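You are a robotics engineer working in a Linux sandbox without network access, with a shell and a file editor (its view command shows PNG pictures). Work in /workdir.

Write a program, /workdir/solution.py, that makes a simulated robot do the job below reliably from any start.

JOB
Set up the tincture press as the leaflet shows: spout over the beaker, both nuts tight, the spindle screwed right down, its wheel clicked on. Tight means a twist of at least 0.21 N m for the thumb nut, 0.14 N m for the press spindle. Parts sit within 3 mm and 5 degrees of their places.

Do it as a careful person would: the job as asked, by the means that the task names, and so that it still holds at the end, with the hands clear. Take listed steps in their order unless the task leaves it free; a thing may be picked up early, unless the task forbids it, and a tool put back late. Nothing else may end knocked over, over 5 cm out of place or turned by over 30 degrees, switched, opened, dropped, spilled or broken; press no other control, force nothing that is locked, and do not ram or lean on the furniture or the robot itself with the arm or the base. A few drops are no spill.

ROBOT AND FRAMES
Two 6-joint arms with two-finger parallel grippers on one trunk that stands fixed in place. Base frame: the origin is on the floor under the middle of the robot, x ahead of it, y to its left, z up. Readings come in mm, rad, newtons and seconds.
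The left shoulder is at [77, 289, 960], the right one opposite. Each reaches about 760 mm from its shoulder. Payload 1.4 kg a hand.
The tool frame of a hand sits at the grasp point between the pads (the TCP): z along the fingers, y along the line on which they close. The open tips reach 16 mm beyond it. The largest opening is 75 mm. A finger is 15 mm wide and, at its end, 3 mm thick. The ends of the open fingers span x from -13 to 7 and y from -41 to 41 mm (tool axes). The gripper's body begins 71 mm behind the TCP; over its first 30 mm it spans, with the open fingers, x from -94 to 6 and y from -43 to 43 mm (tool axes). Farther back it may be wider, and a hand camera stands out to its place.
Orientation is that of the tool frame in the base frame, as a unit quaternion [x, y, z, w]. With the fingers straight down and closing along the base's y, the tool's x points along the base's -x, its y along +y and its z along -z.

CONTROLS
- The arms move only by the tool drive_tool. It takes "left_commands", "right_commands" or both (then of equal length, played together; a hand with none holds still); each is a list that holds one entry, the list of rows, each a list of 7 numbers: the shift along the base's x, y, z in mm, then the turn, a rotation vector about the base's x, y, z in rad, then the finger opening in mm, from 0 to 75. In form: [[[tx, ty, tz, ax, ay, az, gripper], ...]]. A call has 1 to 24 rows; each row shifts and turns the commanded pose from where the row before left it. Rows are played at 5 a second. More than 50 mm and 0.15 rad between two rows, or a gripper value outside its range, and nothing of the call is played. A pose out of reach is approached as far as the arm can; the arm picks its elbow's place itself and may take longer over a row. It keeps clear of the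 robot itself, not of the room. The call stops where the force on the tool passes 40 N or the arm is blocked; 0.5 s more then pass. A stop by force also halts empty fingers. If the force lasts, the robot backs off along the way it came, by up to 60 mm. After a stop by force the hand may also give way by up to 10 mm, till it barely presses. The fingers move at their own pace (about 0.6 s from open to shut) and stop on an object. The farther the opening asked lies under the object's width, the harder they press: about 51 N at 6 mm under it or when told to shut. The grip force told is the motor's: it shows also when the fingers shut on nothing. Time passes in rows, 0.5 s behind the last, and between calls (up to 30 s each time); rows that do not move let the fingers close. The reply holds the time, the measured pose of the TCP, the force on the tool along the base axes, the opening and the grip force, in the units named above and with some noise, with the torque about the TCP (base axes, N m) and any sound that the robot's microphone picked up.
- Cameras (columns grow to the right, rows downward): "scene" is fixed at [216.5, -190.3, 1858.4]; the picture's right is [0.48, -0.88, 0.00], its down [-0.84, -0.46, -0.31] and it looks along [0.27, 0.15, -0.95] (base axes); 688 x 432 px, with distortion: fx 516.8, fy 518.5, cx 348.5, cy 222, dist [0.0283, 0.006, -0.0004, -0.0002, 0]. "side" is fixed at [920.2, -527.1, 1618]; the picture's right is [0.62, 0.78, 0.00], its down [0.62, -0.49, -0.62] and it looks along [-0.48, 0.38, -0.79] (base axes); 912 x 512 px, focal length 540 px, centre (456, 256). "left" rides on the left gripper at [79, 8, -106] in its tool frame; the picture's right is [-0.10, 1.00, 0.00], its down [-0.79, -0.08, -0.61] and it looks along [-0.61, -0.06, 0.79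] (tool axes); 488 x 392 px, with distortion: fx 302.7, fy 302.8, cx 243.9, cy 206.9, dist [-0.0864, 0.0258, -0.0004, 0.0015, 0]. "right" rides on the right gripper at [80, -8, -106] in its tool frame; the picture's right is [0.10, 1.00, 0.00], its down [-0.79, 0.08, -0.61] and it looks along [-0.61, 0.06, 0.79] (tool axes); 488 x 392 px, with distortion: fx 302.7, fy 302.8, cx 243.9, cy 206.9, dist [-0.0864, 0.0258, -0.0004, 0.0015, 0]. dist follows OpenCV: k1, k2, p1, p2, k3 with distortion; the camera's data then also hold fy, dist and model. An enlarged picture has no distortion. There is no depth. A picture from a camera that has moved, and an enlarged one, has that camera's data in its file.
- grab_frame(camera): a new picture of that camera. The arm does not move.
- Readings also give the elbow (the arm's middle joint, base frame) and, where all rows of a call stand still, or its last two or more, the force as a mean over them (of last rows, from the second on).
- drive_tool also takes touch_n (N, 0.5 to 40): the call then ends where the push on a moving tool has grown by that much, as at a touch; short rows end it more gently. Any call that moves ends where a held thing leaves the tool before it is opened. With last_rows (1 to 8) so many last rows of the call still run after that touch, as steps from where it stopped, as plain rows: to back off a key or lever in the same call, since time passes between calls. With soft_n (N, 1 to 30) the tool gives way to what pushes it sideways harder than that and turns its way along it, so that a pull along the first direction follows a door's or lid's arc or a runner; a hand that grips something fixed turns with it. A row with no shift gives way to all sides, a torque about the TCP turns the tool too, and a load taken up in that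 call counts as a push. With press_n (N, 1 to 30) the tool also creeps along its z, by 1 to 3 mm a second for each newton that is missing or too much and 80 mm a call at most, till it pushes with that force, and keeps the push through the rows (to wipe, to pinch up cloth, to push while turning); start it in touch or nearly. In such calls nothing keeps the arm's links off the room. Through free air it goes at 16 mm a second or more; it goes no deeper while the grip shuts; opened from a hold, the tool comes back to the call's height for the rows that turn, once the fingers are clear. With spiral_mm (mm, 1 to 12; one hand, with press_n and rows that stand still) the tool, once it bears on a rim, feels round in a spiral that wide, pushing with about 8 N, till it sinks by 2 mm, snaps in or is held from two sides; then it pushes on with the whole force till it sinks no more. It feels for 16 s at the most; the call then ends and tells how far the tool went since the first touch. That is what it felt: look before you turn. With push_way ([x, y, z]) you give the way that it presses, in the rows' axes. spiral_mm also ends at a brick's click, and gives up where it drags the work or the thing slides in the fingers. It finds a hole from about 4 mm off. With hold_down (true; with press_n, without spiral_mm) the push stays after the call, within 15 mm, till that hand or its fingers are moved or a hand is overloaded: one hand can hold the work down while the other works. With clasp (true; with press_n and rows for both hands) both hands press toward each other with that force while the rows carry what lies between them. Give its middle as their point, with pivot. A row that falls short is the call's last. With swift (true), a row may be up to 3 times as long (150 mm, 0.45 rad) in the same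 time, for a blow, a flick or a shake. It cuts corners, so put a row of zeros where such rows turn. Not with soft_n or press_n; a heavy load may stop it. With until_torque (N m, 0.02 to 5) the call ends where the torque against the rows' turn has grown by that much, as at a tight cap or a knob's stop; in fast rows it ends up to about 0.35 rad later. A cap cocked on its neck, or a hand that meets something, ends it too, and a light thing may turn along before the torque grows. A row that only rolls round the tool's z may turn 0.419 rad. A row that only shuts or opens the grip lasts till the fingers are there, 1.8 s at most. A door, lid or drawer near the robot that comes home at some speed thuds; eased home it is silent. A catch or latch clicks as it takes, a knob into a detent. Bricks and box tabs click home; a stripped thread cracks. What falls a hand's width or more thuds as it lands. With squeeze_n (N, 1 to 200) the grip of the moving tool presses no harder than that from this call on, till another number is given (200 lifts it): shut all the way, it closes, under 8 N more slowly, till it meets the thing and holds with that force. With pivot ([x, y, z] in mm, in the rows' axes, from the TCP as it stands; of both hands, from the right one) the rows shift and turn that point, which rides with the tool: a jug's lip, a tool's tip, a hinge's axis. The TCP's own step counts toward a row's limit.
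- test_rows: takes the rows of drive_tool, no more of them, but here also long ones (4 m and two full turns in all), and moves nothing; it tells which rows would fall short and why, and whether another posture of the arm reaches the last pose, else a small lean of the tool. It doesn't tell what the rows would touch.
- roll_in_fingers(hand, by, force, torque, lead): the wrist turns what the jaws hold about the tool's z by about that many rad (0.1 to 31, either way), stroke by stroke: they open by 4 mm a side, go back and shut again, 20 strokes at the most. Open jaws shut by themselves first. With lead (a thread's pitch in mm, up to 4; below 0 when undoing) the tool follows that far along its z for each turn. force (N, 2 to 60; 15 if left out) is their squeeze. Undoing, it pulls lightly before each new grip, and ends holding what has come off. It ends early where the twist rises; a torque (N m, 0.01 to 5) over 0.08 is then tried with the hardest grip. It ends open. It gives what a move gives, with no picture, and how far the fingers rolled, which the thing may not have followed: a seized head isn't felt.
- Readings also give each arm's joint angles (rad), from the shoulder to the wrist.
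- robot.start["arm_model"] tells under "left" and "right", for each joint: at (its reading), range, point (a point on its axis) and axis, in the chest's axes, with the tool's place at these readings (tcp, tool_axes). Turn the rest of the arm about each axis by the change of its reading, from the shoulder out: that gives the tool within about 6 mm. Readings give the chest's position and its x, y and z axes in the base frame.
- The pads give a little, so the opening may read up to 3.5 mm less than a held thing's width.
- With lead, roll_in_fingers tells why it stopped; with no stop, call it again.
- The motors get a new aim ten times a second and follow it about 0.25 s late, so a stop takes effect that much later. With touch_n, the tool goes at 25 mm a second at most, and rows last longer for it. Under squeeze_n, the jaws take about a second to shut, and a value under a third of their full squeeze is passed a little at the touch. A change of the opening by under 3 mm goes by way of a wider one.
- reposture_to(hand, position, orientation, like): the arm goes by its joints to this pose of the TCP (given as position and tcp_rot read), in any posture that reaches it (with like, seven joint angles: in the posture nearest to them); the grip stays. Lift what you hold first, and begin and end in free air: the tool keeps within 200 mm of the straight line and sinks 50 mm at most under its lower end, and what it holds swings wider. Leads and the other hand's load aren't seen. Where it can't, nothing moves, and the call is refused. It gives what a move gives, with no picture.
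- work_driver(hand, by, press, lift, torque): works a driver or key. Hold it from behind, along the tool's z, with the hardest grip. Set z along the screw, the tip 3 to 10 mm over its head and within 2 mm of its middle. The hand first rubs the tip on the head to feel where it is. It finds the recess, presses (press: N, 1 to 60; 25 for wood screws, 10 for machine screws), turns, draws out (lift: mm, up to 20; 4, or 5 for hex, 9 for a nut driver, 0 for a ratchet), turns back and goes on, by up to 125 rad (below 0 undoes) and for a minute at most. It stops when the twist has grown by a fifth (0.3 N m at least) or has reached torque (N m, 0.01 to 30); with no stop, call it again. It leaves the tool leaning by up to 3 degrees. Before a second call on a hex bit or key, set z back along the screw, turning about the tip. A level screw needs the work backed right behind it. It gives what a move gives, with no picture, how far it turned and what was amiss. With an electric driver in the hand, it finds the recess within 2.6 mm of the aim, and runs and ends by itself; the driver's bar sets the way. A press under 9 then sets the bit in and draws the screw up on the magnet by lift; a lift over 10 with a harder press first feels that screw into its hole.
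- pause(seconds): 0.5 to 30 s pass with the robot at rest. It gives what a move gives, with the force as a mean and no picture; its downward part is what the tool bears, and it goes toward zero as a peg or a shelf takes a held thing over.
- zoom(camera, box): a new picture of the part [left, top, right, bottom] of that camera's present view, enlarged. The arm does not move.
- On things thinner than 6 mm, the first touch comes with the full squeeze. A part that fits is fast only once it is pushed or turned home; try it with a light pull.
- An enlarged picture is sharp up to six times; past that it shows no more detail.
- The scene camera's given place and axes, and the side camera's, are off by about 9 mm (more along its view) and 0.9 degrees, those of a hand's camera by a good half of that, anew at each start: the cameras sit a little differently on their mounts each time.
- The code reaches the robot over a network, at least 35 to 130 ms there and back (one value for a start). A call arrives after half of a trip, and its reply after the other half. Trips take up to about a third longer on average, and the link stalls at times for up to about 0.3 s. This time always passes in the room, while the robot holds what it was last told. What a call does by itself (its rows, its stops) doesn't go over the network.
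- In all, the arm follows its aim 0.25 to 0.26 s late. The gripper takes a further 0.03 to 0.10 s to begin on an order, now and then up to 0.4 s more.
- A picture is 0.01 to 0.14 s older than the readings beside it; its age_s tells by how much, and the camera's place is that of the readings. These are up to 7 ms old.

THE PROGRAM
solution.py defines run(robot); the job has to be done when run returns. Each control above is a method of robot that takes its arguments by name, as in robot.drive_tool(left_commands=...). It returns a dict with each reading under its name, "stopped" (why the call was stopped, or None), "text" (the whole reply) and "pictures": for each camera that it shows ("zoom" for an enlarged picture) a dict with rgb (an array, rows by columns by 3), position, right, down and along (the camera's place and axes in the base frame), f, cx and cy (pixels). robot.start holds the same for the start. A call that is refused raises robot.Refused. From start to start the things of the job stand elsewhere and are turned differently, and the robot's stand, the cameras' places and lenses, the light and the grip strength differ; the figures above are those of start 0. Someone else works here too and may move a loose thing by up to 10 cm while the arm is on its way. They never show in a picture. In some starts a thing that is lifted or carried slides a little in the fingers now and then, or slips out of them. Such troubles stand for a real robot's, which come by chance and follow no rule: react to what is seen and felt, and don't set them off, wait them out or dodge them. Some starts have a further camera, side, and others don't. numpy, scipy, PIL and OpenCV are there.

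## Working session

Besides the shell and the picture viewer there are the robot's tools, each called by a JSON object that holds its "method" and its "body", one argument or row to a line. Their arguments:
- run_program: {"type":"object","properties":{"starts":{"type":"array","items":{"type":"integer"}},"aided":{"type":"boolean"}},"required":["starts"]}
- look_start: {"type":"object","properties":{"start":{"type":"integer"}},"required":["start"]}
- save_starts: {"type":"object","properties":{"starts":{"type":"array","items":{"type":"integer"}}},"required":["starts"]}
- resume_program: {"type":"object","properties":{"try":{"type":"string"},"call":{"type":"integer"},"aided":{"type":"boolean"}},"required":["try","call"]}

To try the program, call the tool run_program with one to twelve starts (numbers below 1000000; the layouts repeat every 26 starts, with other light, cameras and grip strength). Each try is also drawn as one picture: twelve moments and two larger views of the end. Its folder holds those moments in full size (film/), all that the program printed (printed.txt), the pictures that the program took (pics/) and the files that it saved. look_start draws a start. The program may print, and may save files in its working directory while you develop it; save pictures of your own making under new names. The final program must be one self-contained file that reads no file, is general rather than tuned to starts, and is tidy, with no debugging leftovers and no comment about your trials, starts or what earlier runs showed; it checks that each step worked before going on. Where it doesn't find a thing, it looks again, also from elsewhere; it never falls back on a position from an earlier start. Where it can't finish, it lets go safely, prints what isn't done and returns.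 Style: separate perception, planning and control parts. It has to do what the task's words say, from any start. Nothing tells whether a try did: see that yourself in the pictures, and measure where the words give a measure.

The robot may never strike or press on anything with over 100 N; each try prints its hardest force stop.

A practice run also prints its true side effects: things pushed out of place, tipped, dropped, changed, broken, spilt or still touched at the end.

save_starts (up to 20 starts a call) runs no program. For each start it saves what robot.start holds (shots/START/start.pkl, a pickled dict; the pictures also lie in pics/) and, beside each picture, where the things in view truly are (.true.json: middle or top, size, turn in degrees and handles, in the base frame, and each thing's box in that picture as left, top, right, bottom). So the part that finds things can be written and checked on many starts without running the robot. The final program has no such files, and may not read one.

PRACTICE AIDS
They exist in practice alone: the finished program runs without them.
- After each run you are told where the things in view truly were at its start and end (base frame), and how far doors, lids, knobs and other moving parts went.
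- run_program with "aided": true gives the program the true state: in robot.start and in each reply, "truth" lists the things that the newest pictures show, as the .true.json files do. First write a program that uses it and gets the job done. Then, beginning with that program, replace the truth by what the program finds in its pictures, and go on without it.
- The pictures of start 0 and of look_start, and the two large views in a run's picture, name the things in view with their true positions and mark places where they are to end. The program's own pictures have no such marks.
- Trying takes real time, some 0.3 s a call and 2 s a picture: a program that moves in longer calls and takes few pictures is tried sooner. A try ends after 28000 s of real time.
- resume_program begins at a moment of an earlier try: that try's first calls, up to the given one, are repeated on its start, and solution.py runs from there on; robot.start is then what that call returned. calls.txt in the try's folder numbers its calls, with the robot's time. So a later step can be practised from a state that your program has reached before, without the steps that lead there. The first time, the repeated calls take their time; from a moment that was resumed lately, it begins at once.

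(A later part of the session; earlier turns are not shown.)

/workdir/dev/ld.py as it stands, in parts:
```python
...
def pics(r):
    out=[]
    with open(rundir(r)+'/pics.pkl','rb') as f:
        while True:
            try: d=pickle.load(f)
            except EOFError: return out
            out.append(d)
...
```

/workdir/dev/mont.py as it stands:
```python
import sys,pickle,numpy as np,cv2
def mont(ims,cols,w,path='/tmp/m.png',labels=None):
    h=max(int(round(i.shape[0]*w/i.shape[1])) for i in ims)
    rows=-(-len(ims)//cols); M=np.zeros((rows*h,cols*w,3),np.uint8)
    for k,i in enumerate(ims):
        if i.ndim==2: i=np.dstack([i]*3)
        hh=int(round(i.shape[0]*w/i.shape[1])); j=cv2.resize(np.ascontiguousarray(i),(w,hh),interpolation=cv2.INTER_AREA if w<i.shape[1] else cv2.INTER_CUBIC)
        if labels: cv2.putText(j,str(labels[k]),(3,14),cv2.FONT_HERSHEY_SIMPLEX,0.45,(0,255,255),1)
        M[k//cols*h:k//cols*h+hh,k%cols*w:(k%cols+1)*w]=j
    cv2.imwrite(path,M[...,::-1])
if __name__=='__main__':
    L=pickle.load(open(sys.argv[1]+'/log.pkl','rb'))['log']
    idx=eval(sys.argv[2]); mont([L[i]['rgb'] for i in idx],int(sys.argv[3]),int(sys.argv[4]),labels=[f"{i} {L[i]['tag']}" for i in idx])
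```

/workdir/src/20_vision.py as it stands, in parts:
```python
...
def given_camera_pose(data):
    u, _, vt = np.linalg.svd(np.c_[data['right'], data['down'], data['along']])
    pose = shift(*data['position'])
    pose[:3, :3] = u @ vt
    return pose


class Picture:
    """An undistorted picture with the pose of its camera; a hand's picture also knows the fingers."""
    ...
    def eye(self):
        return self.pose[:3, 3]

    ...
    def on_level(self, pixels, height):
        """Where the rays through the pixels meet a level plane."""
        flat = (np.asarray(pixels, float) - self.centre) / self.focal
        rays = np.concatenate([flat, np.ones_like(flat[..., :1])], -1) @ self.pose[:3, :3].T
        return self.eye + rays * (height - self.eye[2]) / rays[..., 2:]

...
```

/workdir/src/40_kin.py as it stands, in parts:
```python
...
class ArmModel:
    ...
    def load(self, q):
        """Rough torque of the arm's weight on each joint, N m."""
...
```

```bash
cd /workdir && cat src/60_arm.py src/70_job.py; for f in dev/build.py dev/dbg.py dev/ld.py dev/hcommon.py dev/h1.py dev/h3.py; do echo "## $f"; cat $f; done
```

```text
# ======================================================================================
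# Control: the arms and the cameras
# ======================================================================================

FRICTION_LAG = np.array([4, 12, 7.5, 6.5, 5.5, 5.5]) / 1000
STICK_SLIP = 0.0025
ROWS_A_CALL = 24


class Rig:
    """The robot with its two arms; every reply's readings are passed on to them."""

    def __init__(self, robot):
        self.robot = robot
        self.arms = {side: Arm(self, side, robot.start) for side in ('left', 'right')}

    def call(self, name, **arguments):
        try:
            reply = getattr(self.robot, name)(**arguments)
        except self.robot.Refused as refusal:
            raise Setback(f'{name} was refused: {refusal}') from None
        D.call(name, arguments, reply) #DBG
        for arm in self.arms.values():
            if f'{arm.side}_position' in reply:
                arm.note(reply)
        return reply

    def zoom(self, camera, pixel, magnification):
        """An enlarged picture round a pixel of the camera's whole view."""
        size = np.array(self.robot.start['pictures'][camera]['rgb'].shape[1::-1])
        half = size / 2 / np.clip(magnification, 1, 6)
        middle = np.clip(pixel, half, size - half)
        box = [int(round(v)) for v in (*(middle - half), *(middle + half))]
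        return self.call('zoom', camera=camera, box=box)['pictures']['zoom']


class Arm:
    """Moves one arm to true poses, making up for its calibrated errors and for the friction in its joints."""

    def __init__(self, rig, side, start):
        self.rig, self.side = rig, side
        self.model = ArmModel(side, shift(*np.round(start['chest position'])))
        self.read, self.slack = None, np.zeros(6)
        self.note(start)
        self.aim = self.read.copy()
        self.opening = 75.0
        self.model.given_mount = inverse(self.model.tool(self.read)) @ given_camera_pose(start['pictures'][side])

    def note(self, reply):
        read = np.array(reply[f'{self.side}_joint angles'], float)[[0, 1, 3, 4, 5, 6]]
        places = place(self.model.tool(read + np.vstack([np.zeros(6), np.eye(6) * 1e-4])))
        slope = (places[1:] - places[0]).T / 1e-4
        read += slope.T @ np.linalg.solve(slope @ slope.T + 300 ** 2 * np.eye(3) / 4,
                                          reply[f'{self.side}_position'] - places[0])
        if self.read is not None:
            self.slack = np.clip(self.slack + (read - self.read) / np.maximum(self.model.error[PLAY], 1e-3), -1, 1)
        self.read = read
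        self.width = reply[f'{self.side}_gripper_width']
        self.force = np.array(reply[f'{self.side}_contact_force'])
        self.moment = np.array(reply[f'{self.side}_moment'])

    @property
    def q(self):
        return self.read + self.model.bias(self.read, self.slack)

    @property
    def tool(self):
        return self.model.tool(self.q)

    def steps(self, waypoints, pace):
        """True joint angles for each row: pace mm a row at most, easing in and out."""
        corners = np.vstack([self.q, waypoints])
        marks = np.r_[0, np.cumsum(norm(np.diff(corners, axis=0) * JOINT_SWEEP, axis=1))]
        rows = []
        for a, b, start, stop in zip(corners, corners[1:], marks, marks[1:]):
            fine = self.model.tool(a + (b - a) * np.linspace(0, 1, 5)[:, None])
            change = as_vector(inverse(fine[:-1]) @ fine[1:])
            size = 4 * max(norm(change[:, 3:], axis=1).max(), 325 * norm(change[:, :3], axis=1).max(), 1e-3)
            done = 0.0
            while done < 1:
                here = start + done * (stop - start)
                left = marks[-1] - here
                done = min(1.0, done + min(pace, 12 + here, 4 + 0.55 * left) / size)
                rows.append(a + (b - a) * done)
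        return np.array(rows)

    def follow(self, waypoints, pace=40.0, **options):
        """Goes through true joint angles, leading each moving joint by what its friction holds it back."""
        way, mark, aims = np.zeros(6), self.q, []
        for q in self.steps(waypoints, pace):
            moving = abs(q - mark) > 0.002
            way, mark = np.where(moving, np.sign(q - mark), way), np.where(moving, q, mark)
            read = q - self.model.bias(q - self.model.error[OFFSET], np.where(way != 0, way, self.slack))
            aims.append(np.where(way != 0, read + FRICTION_LAG * way, self.read))
        self.command(aims, **options)

    def command(self, aims, touch_n=None):
        """Sends the motors' aims. Returns whether the arm went to their end; only a touch may stop it."""
        for first in range(0, len(aims), ROWS_A_CALL):
            tools = self.model.tool(np.array([self.aim, *aims[first:first + ROWS_A_CALL]]))
            turns = Rotation.from_matrix(tools[1:, :3, :3] @ np.swapaxes(tools[:-1, :3, :3], 1, 2)).as_rotvec()
            rows = np.c_[np.diff(tools[:, :3, 3], axis=0), turns, np.full(len(turns), self.opening)]
            parts = np.ceil(np.maximum(norm(rows[:, :3], axis=1) / 49.9, norm(turns, axis=1) / 0.1499) + 1e-9).astype(int)
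            rows[:, :6] /= parts[:, None]
            rows = np.repeat(rows, parts, axis=0).tolist()
            for part in (rows[:ROWS_A_CALL], rows[ROWS_A_CALL:]):
                stopped = part and self.drive(part, **({'touch_n': touch_n} if touch_n else {}))['stopped']
                if stopped:
                    self.aim = self.read.copy()
                    if touch_n:
                        return False
                    raise Setback(f'the {self.side} arm was stopped: {stopped}')
            self.aim = np.array(aims[first:first + ROWS_A_CALL][-1])
            D.track(self) #DBG
        return True

    def drive(self, rows, **options):
        return self.rig.call('drive_tool', **{f'{self.side}_commands': [rows]}, **options)

    def line(self, goal):
        """Joint angles along the straight way to a tool pose."""
        change = as_vector(inverse(self.tool) @ goal)
        q = self.model.joints(between(self.tool, goal, 1 + int(max(norm(change[3:]) / 12, norm(change[:3]) / 0.1))))
        if self.model.room(q).min() < 0:
            raise Setback(f'the {self.side} arm does not reach')
        return q

    def move(self, goal, pace=15.0, **options):
        self.follow(self.line(goal), pace, **options)

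    def error(self, goal, point, q=None):
        """Turn and shift (base axes) from the tool to a pose, taken at a point that rides with the tool."""
        tool = self.model.tool(self.q if q is None else q)
        turn = Rotation.from_matrix(goal[:3, :3] @ np.swapaxes(tool[..., :3, :3], -1, -2)).as_rotvec()
        return np.concatenate([turn, place(goal, point) - place(tool, point)], -1)

    def nudge(self, goal, point, weights):
        """One fine step. A joint that moves at all stops a little at random, so as few as will do are moved."""
        error = self.error(goal, point) * weights
        slope = (error - self.error(goal, point, self.q + 1e-4 * np.eye(6)) * weights).T / 1e-4
        scatter = (slope ** 2).sum(0)
        best = np.inf, None
        for chosen in map(np.array, itertools.product((False, True), repeat=6)):
            step = np.zeros(6)
            columns = slope[:, chosen]
            step[chosen] = np.linalg.solve(columns.T @ columns + np.diag(0.004 * scatter[chosen]), columns.T @ error)
            cost = ((error - slope @ step) ** 2).sum() + (scatter * chosen).sum() * STICK_SLIP ** 2
            best = min(best, (cost, tuple(step)))
        step = np.array(best[1])
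        way = np.sign(step)
        step += self.model.error[PLAY] * (way - self.slack) * abs(way)
        aim = self.read + step + FRICTION_LAG * way * np.minimum(0.6 + abs(step) / 0.015, 1)
        self.command(np.linspace(self.aim, aim, 3)[1:])

    def settle(self, goal, point, weights, within, tries=5):
        """Nudges the tool till its weighted error is small; tells whether it is."""
        for _ in range(tries):
            D.p('   settle', self.error(goal, point) * [1e3, 1e3, 1e3, 1, 1, 1], norm(self.error(goal, point) * weights)) #DBG
            if norm(self.error(goal, point) * weights) < within:
                return True
            self.nudge(goal, point, weights)
        return norm(self.error(goal, point) * weights) < within

    def relax(self):
        """Takes the push off whatever the hand touches."""
        self.command([self.read])

    def set_fingers(self, opening, **options):
        self.opening = float(np.clip(opening, 0, 75))
        self.drive([[0.0] * 6 + [self.opening]], **options)

    def picture(self, point, radius):
        """A picture of the hand's camera that holds a ball round the point."""
        lens = self.rig.robot.start['pictures'][self.side]
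        mount = self.model.mount()
        whole = Picture(lens['rgb'], lens['f'], (lens['cx'], lens['cy']), self.tool @ mount)
        data = self.rig.zoom(self.side, whole.pixels(point), whole.size[1] / 2 / (radius * whole.scale(point)))
        return Picture(data['rgb'], data['f'], (data['cx'], data['cy']), self.tool @ mount, mount, self.width)


# ======================================================================================
# Control: the skills and the job
# ======================================================================================

SQUEEZE = {'beaker': 25, 'strainer': 18, 'pan': 45, 'basket': 25, 'pouch': 20, 'ram': 30, 'sleeve': 30, 'bar': 50,
           'nut': 30, 'spindle': 30, 'wheel': 40}


class Job:
    def __init__(self, robot):
        self.rig = Rig(robot)
        self.arms = self.rig.arms
        self.models = {side: arm.model for side, arm in self.arms.items()}
        self.things, self.press, self.base = [], [], None
        self.sightings, self.stands = [], []
        self.load = self.grip = None

    def state(self): #DBG
        return dict(things=[(t.kind, t.pose) for t in self.things], press=[self.things.index(t) for t in self.press], sightings=self.sightings, stands=self.stands, #DBG
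                    arms={s: (a.model.error, a.model.given_mount, a.slack, a.aim, a.opening) for s, a in self.arms.items()}, #DBG
                    load=self.load and (self.load.kind, self.load.pose), grip=self.grip and (self.grip.tools, self.grip.width, self.grip.cost)) #DBG

    def obstacles(self, *left_out):
        return [thing for thing in self.things if thing not in left_out] + [TRUNK]

    # ---- getting about

    def travel(self, arm, goal, opening=None, margin=22.0):
        """Takes the arm, with what it holds, round all things to the joint angles goal."""
        things = self.obstacles()
        arm.opening = arm.opening if opening is None else opening
        width = arm.width if self.load else max(arm.opening, arm.width)
        path = plan_path(arm.model, arm.q, goal, lambda q: arm_clearance(arm.model, q, things, width, self.load), margin)
        arm.follow(path, 32.0 if self.load else 45.0)

    def park(self, arm):
        """Swings the arm aside, out of the other's way and out of the scene camera's view."""
        goal = np.array([-2.2, -0.2, 1.65, 1.4, np.pi / 2, 0.0])
        if abs(arm.q - goal).max() > 0.2:
            self.travel(arm, goal)

    def use(self, side):
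        for arm in self.arms.values():
            if arm.side != side:
                self.park(arm)
        return self.arms[side]

    # ---- calibration

    def sight_base(self, arm, reach):
        """Measures the base with the hand's camera and calibrates anew; tells whether the base was found."""
        picture = arm.picture(place(self.base.pose @ SIGHT_POINT), 110 + reach)
        hiders = [thing for thing in self.things if thing not in self.press]
        found = moved(self.press, slide_search(picture, self.press, reach, hiders)[0])
        move, score = fit([picture], found, found[0].pose @ SIGHT_POINT, [0.1] * 3 + [20] * 3, hiders,
                          (8, 6, 6, 4, 4, 2.5, 1.5, 1.2))
        D.p('sight', arm.side, score, as_vector(inverse(self.base.pose) @ move @ found[0].pose) * [1e3, 1e3, 1e3, 1, 1, 1], D.pic('sight', picture, moved(found, move), hiders)) #DBG
        if score < 0.3:
            return False
        seen = inverse(picture.pose) @ move @ found[0].pose
        self.sightings.append((arm.side, len(self.stands) - 1, arm.read, arm.slack, seen))
        self.shift_press(on_table(*calibrate(self.models, self.sightings, self.stands)[-1]) @ inverse(self.base.pose))
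        return True

    def shift_press(self, move):
        for thing in self.press:
            thing.pose = move @ thing.pose

    def calibrate_arms(self):
        self.stands.append((*place(self.base.pose)[:2], heading(self.base.pose)))
        for side in self.arms:
            arm, seen = self.use(side), 0
            views = plan_base_views(arm.model, self.base.pose, self.obstacles(), 7)
            while views:
                view = views.pop(int(np.argmin([norm((q - arm.q) * JOINT_SWEEP) for q in views])))
                self.travel(arm, view, margin=40)
                seen += self.sight_base(arm, (70, 40, 25)[min(seen, 2)])
            if seen < 4:
                raise Setback(f'the {side} camera does not find the base')
        D.p('cal', {s: np.round(m.error * np.r_[[1e3] * 9, 1, 1, 1, [1e3] * 12], 1).tolist() for s, m in self.models.items()}, place(self.base.pose), np.degrees(heading(self.base.pose))) #DBG

    # ---- taking

    def inspect(self, arm, part):
        """Measures a loose part from close by; tells whether it is there."""
        picture = arm.picture(part.middle, part.shape.radius + 22)
        hiders = [thing for thing in self.things if thing is not part and thing.kind != 'board']
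        pose, score = locate(picture, part, hiders)
        D.p('inspect', part.kind, score, 'shift', place(pose) - place(part.pose), 'at', place(pose), 'lean', np.degrees(lean(pose)), D.pic(part.kind, picture, [Thing(part.kind, pose)], hiders)) #DBG
        if score < 0.25:
            return False
        part.pose = pose
        return True

    def take(self, side, part, pick):
        arm, things = self.use(side), self.obstacles(part)
        D.p('take', part.kind, side, 'cost', pick.cost, 'tilt', np.degrees(np.pi - lean(pick.tool)), 'open', pick.opening, 'back', pick.back) #DBG
        for _ in range(3):
            self.travel(arm, arm.model.joints(shift(*pick.back) @ part.pose @ pick.tool), pick.opening)
            if not self.inspect(arm, part):
                raise Setback(f'the {part.kind} is not where it was')
            pick = best_pick(arm.model, part, pick.grip, things)
            if pick is None:
                raise Setback(f'the {part.kind} cannot be taken as planned')
            tool = part.pose @ pick.tool
            if arm.miss(shift(*pick.back) @ tool) < 25:
                break
        arm.opening = pick.opening
        above = arm.model.joints(np.array([shift(*pick.back * share) @ tool for share in (0.9, 0.6, 0.3, 0)]))
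        arm.follow(above, 14.0)
        D.p('miss', as_vector(inverse(tool) @ arm.tool) * [1e3, 1e3, 1e3, 1, 1, 1]) #DBG
        arm.settle(tool)
        D.p('miss', as_vector(inverse(tool) @ arm.tool) * [1e3, 1e3, 1e3, 1, 1, 1]) #DBG
        arm.set_fingers(0, squeeze_n=SQUEEZE[part.kind])
        D.p('width', arm.width, pick.grip.width) #DBG
        self.things.remove(part)
        self.load, self.grip = Thing(part.kind, inverse(arm.tool) @ part.pose), pick.grip
        self.load.pose = inverse(pick.tool)
        arm.move(shift(*pick.back * 0.7) @ tool)
        self.check_load(arm, self.load_picture(arm))
        return arm

    def load_picture(self, arm):
        return arm.picture(place(arm.tool @ self.load.pose, self.load.shape.middle), self.load.shape.radius + 12)

    def check_load(self, arm, picture):
        """Measures how the held part lies in the fingers."""
        held = Thing(self.load.kind, arm.tool @ self.load.pose)
        move, score = fit([picture], [held], arm.tool @ shift(z=8), (0.04, 0.1, 0.04, 2.5, 1.5, 2.5), widths=(9, 6, 4, 2.5, 1.5, 1.2))
        D.p('load', score, as_vector(inverse(arm.tool @ shift(z=8)) @ move @ arm.tool @ shift(z=8)) * [1e3, 1e3, 1e3, 1, 1, 1], 'w', arm.width, D.pic('load', picture, moved([held], move))) #DBG
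        self.load.pose = inverse(arm.tool) @ move @ held.pose
        return score

    # ---- putting

    def bring(self, arm, seat):
        """Carries the load to hover over the seat; returns the part's pose there, of its like poses."""
        grip = inverse(self.load.pose)
        cost, pose = best_put(arm.model, self.load.kind, grip, self.grip.width, seat.pose, seat.hover + 4, self.obstacles())
        D.p('bring', cost) #DBG
        if cost == np.inf:
            raise Setback(f'the {self.load.kind} cannot be put down as it is held')
        self.travel(arm, arm.model.joints(shift(z=seat.hover + 4) @ pose @ grip))
        return pose

    def let_go(self, arm, pose):
        """Opens the fingers and draws the hand back from the part, which now has this pose."""
        arm.move(arm.tool)
        arm.set_fingers(self.grip.width + RELEASE_SPARE)
        part, self.load = Thing(self.load.kind, pose), None
        for back in (35 * UP, -40 * arm.tool[:3, 2], 22 * UP):
            goal = shift(*back) @ arm.tool
            if arm.model.room(arm.model.joints(goal[None]))[0] > 0.02:
                arm.move(goal)
                break
        self.things.append(part)
        return part

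    def set_down(self, arm, pose):
        pose = self.bring(arm, Seat(pose))
        self.check_load(arm, self.load_picture(arm))
        arm.move(shift(z=-2) @ pose @ inverse(self.load.pose), 6.0, contact=True)
        D.p('down', place(arm.tool @ self.load.pose) - place(pose)) #DBG
        return self.let_go(arm, pose)

    def align(self, arm, pose, height):
        """Brings the load, by sight, to height over its pose on the press; returns that pose as this arm has it."""
        local = pose
        for _ in range(4):
            held = Thing(self.load.kind, arm.tool @ self.load.pose)
            close = arm.picture(held.middle - 8 * UP, held.shape.radius + 20)
            self.check_load(arm, close)
            held.pose = arm.tool @ self.load.pose
            wide = arm.picture(held.middle, 500)
            drift = local @ inverse(pose)
            move, score = fit([close, wide], moved(self.press, drift), local, [0.008] * 3 + [2.5] * 3, [held])
            local = move @ local
            goal = shift(z=height) @ local @ inverse(self.load.pose)
            off = as_vector(inverse(local) @ held.pose)
            D.p('align', score, 'drift', place(local) - place(pose), 'off', off * [1e3, 1e3, 1e3, 1, 1, 1], D.pic('close', close, moved(self.press, move @ drift) + [held]), D.pic('wide', wide, moved(self.press, move @ drift) + [held])) #DBG
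            if norm(off[3:5]) < 0.5 and norm(off[:3]) < 0.015:
                break
            arm.move(goal)
        return local

    def fetch(self, part, seat):
        """Takes the part in a grip that can finish at the seat, setting it down elsewhere first if need be."""
        for _ in range(3):
            things = self.obstacles(part)
            finishers = finishing_grips(self.models, part.kind, seat, things)
            direct = cheapest_pick(self.models, part, finishers, things)
            if direct:
                return self.take(direct[1], part, direct[2])
            detour = plan_regrasp(self.models, part, finishers, things)
            if not detour:
                break
            D.p('regrasp at', place(detour[3])) #DBG
            part = self.set_down(self.take(detour[1], part, detour[2]), detour[3])
        raise Setback(f'no way to take the {part.kind}')


## dev/build.py
import sys,glob,re
final='--final' in sys.argv
src=''.join(open(f).read() for f in sorted(glob.glob('/workdir/src/*.py')))
if final:
    src=''.join(l for l in src.splitlines(True) if '#DBG' not in l).rstrip('\n')+'\n'
else:
    src+='\n'+open('/workdir/dev/dbg.py').read()
    for a in sys.argv[1:]: src+='\n'+(open(a).read() if a.endswith('.py') else a+'\n')
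open('/workdir/solution.py','w').write(src); compile(src,'solution.py','exec'); print(len(src.splitlines()),'lines')
## dev/dbg.py
import pickle, time, sys, os
class Dbg:
    def __init__(s): s.n=0; s.k=0; s.t0=time.time(); s.rec=[]; s.tr=[]; s.f=open('log.txt','w'); s.t=0; s.tc={}
    def call(s,name,args,reply):
        s.n+=1; s.t=reply.get('t',s.t); s.last=reply; s.tc[name]=s.tc.get(name,0)+1
        if 'truth' in reply and reply['truth']: s.truth=reply['truth']
        if reply.get('stopped'): s.p('STOP',name,reply['stopped'])
    def p(s,*a):
        a=[np.round(x,1) if isinstance(x,np.ndarray) else ('%.2f'%x if isinstance(x,float) else x) for x in a]
        print('[%d t%.0f r%.0f]'%(s.n,s.t,time.time()-s.t0),*a,file=s.f,flush=True)
    def track(s,arm): s.tr.append((s.n,arm.side,arm.aim.copy(),arm.read.copy(),arm.force,arm.moment))
    def pic(s,tag,picture,things,hiders=(),**extra):
        s.k+=1
        d=dict(tag=tag,n=s.n,jpg=cv2.imencode('.png',picture.rgb)[1],focal=picture.focal,centre=picture.centre+.5,pose=picture.pose,mount=picture.mount,opening=picture.opening,
               things=[(t.kind,t.pose.copy()) for t in things],hiders=[(t.kind,t.pose.copy()) for t in hiders],truth=getattr(s,'truth',None),**extra)
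        with open('pics.pkl','ab') as f: pickle.dump(d,f)
        return '#%d'%(s.k-1)
    def save(s,job,tag):
        st=job.state(); pickle.dump(st,open('ck_%d.pkl'%s.n,'wb')); s.p('CHECKPOINT',tag,s.n); pickle.dump(s.tr,open('track.pkl','wb'))
np.set_printoptions(suppress=True,linewidth=200)
D=Dbg() if 'NODBG' not in globals() else None
## dev/ld.py
import glob,pickle,sys,os,time,json
sys.path.insert(0,'/workdir/dev')
NODBG=1
exec(''.join(open(f).read() for f in sorted(glob.glob('/workdir/src/*.py'))))
from mont import mont
np.set_printoptions(suppress=True,linewidth=200,precision=2)
class _N:
    def __getattr__(s,k): return lambda *a,**k:None
D=_N()
def rundir(r):
    return r if os.path.isdir(str(r)) else sorted(glob.glob('/workdir/runs/%s*'%r))[-1]
def pics(r):
    out=[]
    with open(rundir(r)+'/pics.pkl','rb') as f:
        while True:
            try: d=pickle.load(f)
            except EOFError: return out
            out.append(d)
def P(d): return Picture(cv2.imdecode(d['jpg'],1),d['focal'],d['centre'],d['pose'],d['mount'],d['opening'])
def TH(l): return [Thing(k,p) for k,p in l]
def overlay(pic,things,hiders=(),k=2,col=(0,255,255),im=None):
    if im is None: im=cv2.resize(pic.rgb,None,fx=k,fy=k,interpolation=cv2.INTER_CUBIC)
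    if things:
        u=np.round((pic.pixels(visible_edges(pic,things,hiders,spacing=4)[0])+.5)*k-.5).astype(int)
        for x,y in u: im[max(y-1,0):y+1,max(x-1,0):x+1]=col
    return im
def show(r,idx,cols=3,w=488,raw=False):
    L=pics(r); idx=[i for i in idx if i<len(L)]
    mont([overlay(P(L[i]),[] if raw else TH(L[i]['things']),TH(L[i]['hiders'])) for i in idx],cols,w,labels=['%d %s'%(i,L[i]['tag']) for i in idx])
if __name__=='__main__':
    a=sys.argv; show(a[1],eval(a[2]),int(a[3]) if len(a)>3 else 3,int(a[4]) if len(a)>4 else 488,len(a)>5)
## dev/hcommon.py
import json,glob,traceback
KIND={'press base':'base','porcelain beaker':'beaker','little strainer':'strainer','drip pan':'pan','punched basket':'basket','herb pouch':'pouch','wooden ram':'ram','spacer sleeve':'sleeve','cross bar':'bar','thumb nut':'nut','press spindle':'spindle','hand wheel':'wheel','basket parts board':'board','screw parts board':'board'}
def from_truth(ts):
    out=[]
    for t in ts:
        k=KIND.get(t['name'])
        if not k: continue
        p=shift(*t['centre'][:2],740 if k in('board','base') else t['foot_top_z'][0])@spin('z',np.radians(t['yaw']))
        if k=='pan': p=p@shift(y=12.3)
        if k=='bar': pass
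        out.append(Thing(k,p))
    return out
def layout_truth(s):
    T={}
    for f in glob.glob(f'/workdir/shots/{s%26}/pics/*.true.json'):
        for t in json.load(open(f))['things']: T[(t['name'],tuple(t['centre']))]=t
    return list(T.values())
def start_no(): return int(os.getcwd().split('start')[-1].split('_')[0].split('/')[0])
def restore(job,path):
    st=pickle.load(open(path,'rb')); job.things=[Thing(k,p) for k,p in st['things']]; job.press=[job.things[i] for i in st['press']]; job.base=job.press[0]
    job.sightings,job.stands=st['sightings'],st['stands']
    for s,a in job.arms.items(): a.model.error,a.model.given_mount,a.slack,a.aim,a.opening=st['arms'][s]
    job.load=st['load'] and Thing(*st['load']); job.grip=st['grip'] and Grip(*st['grip']); D.n=int(path.split('ck_')[-1][:-4])
    for k,v in st.get('extra',{}).items(): setattr(job,k,v)
def side_look(job,point,tag,things=()):
    lens=job.rig.robot.start['pictures']['side']; w=Picture(lens['rgb'],lens['f'],(lens['cx'],lens['cy']),given_camera_pose(lens))
    d=job.rig.zoom('side',w.pixels(point),6); return D.pic(tag,Picture(d['rgb'],d['f'],(d['cx'],d['cy']),w.pose),things)
def true_of(job,kind,near):
    c=[t for t in D.truth if KIND.get(t['name'])==kind]
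    if c: t=min(c,key=lambda t:norm(np.array(t['centre'])-near)); return t['centre'],t['foot_top_z'],'yaw',t['yaw'],'tilt',t['tilt']
## dev/h1.py
def run(robot):
  try:
    job=Job(robot); job.things=from_truth(layout_truth(start_no())); job.base=[t for t in job.things if t.kind=='base'][0]; job.press=[job.base]
    job.calibrate_arms(); D.save(job,'cal')
    B=lambda x,y,z: job.base.pose@shift(x,y,z)
    for kind,xyz,entry in [('beaker',(0,RING_Y,PLATE),5.7),('strainer',(0,RING_Y,39.2),14.6),('pan',(0,POST_Y,69),6),('basket',(0,POST_Y,78),14),('pouch',(0,POST_Y,104),30),('ram',(0,POST_Y,124),10),
        ('sleeve',(POST_X,POST_Y,SHOULDER),85.2),('sleeve',(-POST_X,POST_Y,SHOULDER),85.2),('bar',(0,POST_Y,161.8),27.2)]:
        part=[t for t in job.things if t.kind==kind and t not in job.press][0]; seat=Seat(B(*xyz),entry)
        arm=job.fetch(part,seat); pose=job.bring(arm,seat); local=job.align(arm,pose,seat.hover)
        side_look(job,place(local)+[0,0,entry+15],'hover '+kind)
        for z in ([entry-6] if entry>12 else [])+[-2]:
            arm.move(shift(z=z)@local@inverse(job.load.pose),6.0,contact=True)
            D.p('descent',z,as_vector(inverse(local)@arm.tool@job.load.pose)*[1e3,1e3,1e3,1,1,1],arm.force)
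        part=job.let_go(arm,pose if kind!='pouch' else B(0,POST_Y,80)); job.press.append(part)
        side_look(job,part.middle,'set '+kind); D.p('TRUE',true_of(job,kind,part.middle),'want',part.middle); D.save(job,kind)
  except Exception: D.p(traceback.format_exc())
  print(D.n,D.t,time.time()-D.t0,D.tc)
## dev/h3.py
def run(robot):
  try:
    job=Job(robot); job.things=from_truth(layout_truth(start_no())); job.base=[t for t in job.things if t.kind=='base'][0]; job.press=[job.base]; rng=np.random.default_rng(0)
    job.stands.append((*place(job.base.pose)[:2], heading(job.base.pose))); out={}
    for side in job.arms:
        arm=job.use(side); ps,ws=[],[]
        views=plan_base_views(arm.model,job.base.pose,job.obstacles(),26); seen=0
        for w in (75,30):
            arm.set_fingers(w); p=arm.picture(place(arm.tool),45); p.pose,p.mount=arm.model.given_mount,None; ps.append(p); ws.append(arm.width)
        mt,sc=measure_mount(ps,ws); out[side]=as_vector(inverse(arm.model.given_mount)@mt); D.p('mount',sc,out[side]*[1e3,1e3,1e3,1,1,1]); arm.opening=75
        views=[v+rng.normal(size=6)*.02 for v in views]
        while views:
            view = views.pop(int(np.argmin([norm((q - arm.q) * JOINT_SWEEP) for q in views])))
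            job.travel(arm, view, margin=40); seen += job.sight_base(arm, (70, 40, 25)[min(seen, 2)])
    pickle.dump(out,open('mount.pkl','wb')); D.save(job,'cal')
    m=arm.model; home=shift(380,-330,880)@spin('z',np.pi)@spin('y',np.pi+.2); job.travel(arm,m.joints(home)); W=np.array([25,25,3,1,1,.3]); R=[]
    for k in range(14):
        goal=shift(*rng.normal(size=3)*[15,15,15])@home; arm.move(goal); e=[arm.error(goal,(0,0,30))]
        for i in range(4): arm.nudge(goal,(0,0,30),W); e.append(arm.error(goal,(0,0,30)))
        D.p('nudges',' '.join('%.2f'%norm(x*W) for x in e),e[0][3:])
    D.save(job,'end')
  except Exception: D.p(traceback.format_exc())
  print(D.n,D.t,time.time()-D.t0,D.tc)
```

View /workdir/start0/pics/000_side.png

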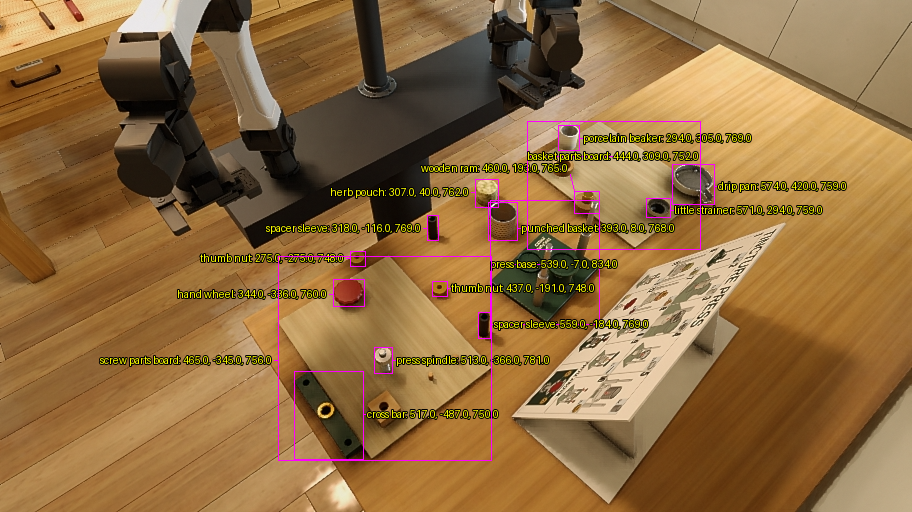

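```bash
cd /workdir && tail -n 30 runs/015_start11/log.txt | cut -c1-220; python3 dev/ld.py 015_start11 "range(43,52)" 3 400; tail -n 12 runs/015_start11/calls.txt | cut -c1-200; cat /tmp/g.py | head -60
```

```text
[82 t136 r228] sight right 0.64 [-4.6 -0.4 -3.1 -0.4  0.4  0.8] #34
[84 t140 r237] sight right 0.67 [-2.3 -0.  -2.1  0.1  0.  -0.2] #35
[86 t144 r247] sight right 0.67 [-1.6  0.9  3.6 -0.1 -1.1  0.1] #36
[88 t148 r255] sight right 0.66 [-3.6  5.   8.8 -0.3  0.9  0.6] #37
[90 t151 r261] sight right 0.67 [ 2.2  5.8  8.  -0.8  1.8  1.3] #38
[92 t155 r269] sight right 0.67 [-0.9  4.9  6.  -0.1  0.2  0. ] #39
[94 t158 r275] sight right 0.67 [-1.7  3.8  5.6  0.1  0.1  0. ] #40
[96 t161 r281] sight right 0.66 [-3.5  3.5  5.2 -0.3 -0.4 -0.6] #41
[99 t171 r297] sight right 0.65 [-6.8 -0.1  5.   1.2 -1.7 -0.7] #42
[101 t175 r303] sight right 0.64 [-6.5 -2.1  2.5  1.2 -1.4 -1. ] #43
[103 t178 r311] sight right 0.65 [-1.5  0.9  2.  -1.8 -1.6 -2.4] #44
[105 t182 r318] sight right 0.62 [-3.1  0.6  6.3 -2.5 -2.4 -5.2] #45
[107 t186 r326] sight right 0.61 [ -8.1  -6.7   5.2  -3.   -5.7 -13.2] #46
[109 t190 r333] sight right 0.38 [-62.2  -2.4 -21.7   4.8 -19.4 -26.9] #47
[111 t196 r340] sight right 0.10 [-15.6 -90.8  26.5  -0.6  19.3 -44.3] #48
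[113 t197 r344] sight right 0.09 [ 34.3 -79.7   5.4   1.3  15.8 -42.4] #49
[115 t199 r348] sight right 0.08 [-39.9 -56.3  34.8  -5.8   9.4 -37.7] #50
[117 t201 r352] sight right 0.10 [  26.2 -148.7  -25.4   -1.8   15.6  -25.8] #51
[117 t201 r352] CHECKPOINT cal 117
[119 t209 r360] Traceback (most recent call last):
  File "solution.py", line 1356, in run
    goal=shift(*rng.normal(size=3)*[15,15,15])@home; arm.move(goal); e=[arm.error(goal,(0,0,30))]
                                                     ~~~~~~~~^^^^^^
  File "solution.py", line 1032, in move
    self.follow(self.line(goal), pace, **options)
                ~~~~~~~~~^^^^^^
  File "solution.py", line 1028, in line
    raise Setback(f'the {self.side} arm does not reach')
<run_path>.Setback: the right arm does not reach

108 190.3 s drive_tool
109 190.3 s zoom
110 195.5 s drive_tool
111 195.6 s zoom
112 197.2 s drive_tool
113 197.2 s zoom
114 199.3 s drive_tool
115 199.3 s zoom
116 200.7 s drive_tool
117 200.8 s zoom
118 206.8 s drive_tool
119 209.1 s drive_tool
exec(open('/workdir/dev/ld.py').read().split("if __name__")[0])
TR={1:(314,43,-83),8:(404,27,-37),11:(465,-38,-98)}
def fkx(m,q,G):
    T=m.root@motion(G[0])@spin('z',m.sign*q[:,0])@motion(G[1])@shift(20)@spin('y',q[:,1])@motion(G[2])@shift(z=264)@spin('y',q[:,2])@motion(G[3])@shift(*FOREARM)@spin('y',q[:,3])@motion(G[4])@shift(z=74)@spin('x',m.sign*q[:,4])@motion(G[5])@spin('y',q[:,5])@m.flange
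    return T
def roll_load(m,q):
    T=m.tool(q); return np.cross(T[:,:3,0],-UP)@np.eye(3)*T[:,:3,2]@np.ones(3)
for s in TR:
    st=pickle.load(open(sorted(glob.glob(f'/workdir/runs/015_start{s}/ck_*.pkl'))[0],'rb')); mt=pickle.load(open(f'/workdir/runs/015_start{s}/mount.pkl','rb'))
    B=on_table(*TR[s][:2],np.radians(TR[s][2]))
    for side in('left','right'):
        m=ArmModel(side,shift(z=960)); m.given_mount=st['arms'][side][1]
        read,slack,seen=[np.array(c) for c in zip(*[x[2:] for x in st['sightings'] if x[0]==side])]; tau=m.load(read); tau[:,5]=roll_load(m,read)
        for mode in ('base','gplay','geom','gain','all'):
            on=lambda k: mode in(k,'all')
            def res(x):
                e=USUAL_ERROR+x[:24]*ERROR_DOUBT; q=read+m.bias(read,slack,e)
                if on('gplay'): q=q+x[27:33]*.004*np.tanh(tau/.05)
                if on('gain'): q=q+x[33:39]*.01*np.sin(read)+x[39:45]*.01*np.cos(read)
                G=x[45:].reshape(6,6)*[.005,.005,.005,2,2,2]*on('geom')
                c=fkx(m,q,G)@m.mount(e); b=B@shift(x[24]*.4,x[25]*.4)@spin('z',x[26]*.005)
                return np.r_[x,(as_vector(inverse(b@SIGHT_POINT)@c@seen@SIGHT_POINT)/SIGHT_DOUBT).ravel()]
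            r=least_squares(res,np.zeros(81),method='lm'); e=r.fun[81:].reshape(-1,6)*[3,3,3,1,1,1]; E=(USUAL_ERROR+r.x[:24]*ERROR_DOUBT)*np.r_[[1e3]*9,1,1,1,[1e3]*12]
            print(s,side,mode,len(read),'cost %.0f'%r.cost,'rms',np.sqrt((e**2).mean(0)).round(1),'mount-finger',(E[6:12]-mt[side]*[1e3,1e3,1e3,1,1,1]).round(1),*( ['gplay',(r.x[27:33]*4).round(1),'gain',(r.x[33:45]*10).round(0),'sag',E[13:17].round(1),'play',E[[18,22,23]].round(1)] if mode=='all' else []))
```

View /tmp/m.png

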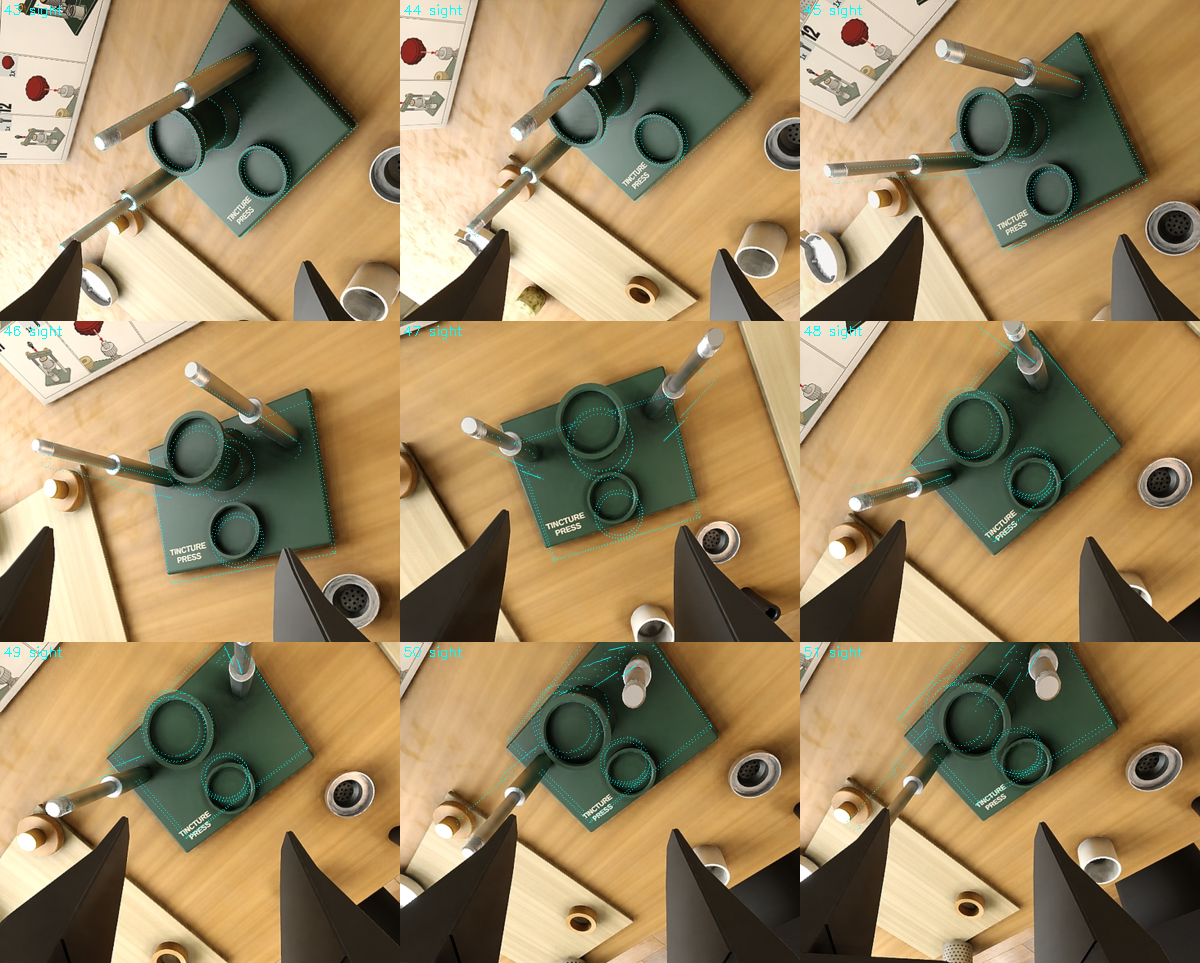

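```bash
cd /workdir && cat > /tmp/a.py <<'E'
exec(open('/workdir/dev/ld.py').read().split("if __name__")[0])
L=pics('015_start11')
for i in (30,40,43,45,47): R=L[i]['things'][0][1][:3,:3]; print(i,abs(R.T@R-np.eye(3)).max())
st=pickle.load(open('shots/0/start.pkl','rb')); d=st['pictures']['side']; w=Picture(d['rgb'],d['f'],(d['cx'],d['cy']),given_camera_pose(d))
for z in (880,893,910): print(z,w.on_level([(256,228),(222,205),(470,35),(284,172),(508,60),(376,90),(372,200),(430,155)],z).round(0).tolist())
cv2.imwrite('/tmp/m.png',cv2.resize(d['rgb'][:280,180:620,::-1],None,fx=2.5,fy=2.5,interpolation=cv2.INTER_CUBIC))
E
python3 /tmp/a.py; grep -v sight runs/013_start1/log.txt | cut -c1-200 | head -20
```

```text
30 5.435321139835025e-07
40 0.0005567880486230248
43 0.0044626402317837766
45 0.017972279011063685
47 0.07370636460698243
880 [[196.0, -409.0, 880.0], [104.0, -433.0, 880.0], [-62.0, 306.0, 880.0], [96.0, -301.0, 880.0], [82.0, 306.0, 880.0], [-16.0, -10.0, 880.0], [269.0, -207.0, 880.0], [236.0, -46.0, 880.0]]
893 [[209.0, -411.0, 893.0], [119.0, -435.0, 893.0], [-44.0, 291.0, 893.0], [111.0, -305.0, 893.0], [97.0, 291.0, 893.0], [1.0, -19.0, 893.0], [280.0, -213.0, 893.0], [248.0, -54.0, 893.0]]
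910 [[226.0, -414.0, 910.0], [137.0, -437.0, 910.0], [-22.0, 272.0, 910.0], [130.0, -310.0, 910.0], [116.0, 272.0, 910.0], [22.0, -31.0, 910.0], [295.0, -220.0, 910.0], [264.0, -66.0, 910.0]]
[36 t101 r114] cal {'left': [-7.6, 1.5, -16.2, 31.8, -18.8, -15.1, 3.2, -2.2, 0.3, -2.3, 4.4, 6.9, 0.0, 1.1, 1.3, 2.2, -3.1, 0.0, 3.1, 0.0, 0.0, -0.0, -0.0, -1.0], 'right': [0.5, 8.8, -19.9, 48.4, 53.
[36 t101 r114] CHECKPOINT cal 36
[37 t109 r119] take beaker left cost 1.01 tilt 0.00 open 62 back [ 0.  0. 45.]
[39 t114 r125] inspect beaker 0.81 shift [-6.5 -1.2 -1.9] at [353.5 196.8 746.1] lean 0.23 #14
[40 t116 r127] miss [-0.5 -0.8  2.6  1.1 -1.6 -0.6]
[42 t118 r128] miss [ -1.5 -14.7  -5.2  -5.3   0.4  -1.9]
[43 t120 r130] width 41.90 44
[45 t121 r132] load 0.51 [ 2.6 88.9  0.4  4.  -0.3  3.9] w 41.90 #15
[45 t121 r132] bring 2.89
[48 t132 r147] load 0.49 [-11.6   2.5   0.5   0.1  -0.4  -0.2] w 41.90 #16
[49 t132 r149] align 0.57 drift [ 2.6 -2.8  1.4] off [ 6.2  7.2  7.9 -0.1 -2.3 16. ] #17 #18
[51 t134 r151] load 0.51 [-1.1 -1.7  1.4  0.  -0.  -0. ] w 41.90 #19
[52 t134 r153] align 0.58 drift [ 1.8 -2.8  1.5] off [-6.7 -8.4 -4.9  2.3 -4.  13.4] #20 #21
[54 t135 r155] load 0.46 [-8.1  1.2  1.   0.2 -0.2 -0.3] w 41.90 #22
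[55 t135 r157] align 0.52 drift [ 1.7 -1.9  1.1] off [23.  10.8  7.5 -3.1  2.7 15.3] #23 #24
[57 t137 r160] load 0.47 [ 2.2  0.6  0.6 -0.2  0.1  0.2] w 41.90 #25
[58 t137 r162] align 0.55 drift [ 1.1 -2.7  1.5] off [-13.4  -1.5  -0.5  -0.8  -2.1  14.9] #26 #27
[61 t140 r166] descent -2 [ 4.4  1.5 -3.6 -0.5  0.2  1.3] [-2.6  1.3  4.1]
[65 t143 r170] TRUE ([275.0, 38.0, 775.0], [754.0, 796.0], 'yaw', -172.0, 'tilt', 0) want [269.1  34.5 772.8]
[65 t143 r170] CHECKPOINT beaker 65
```

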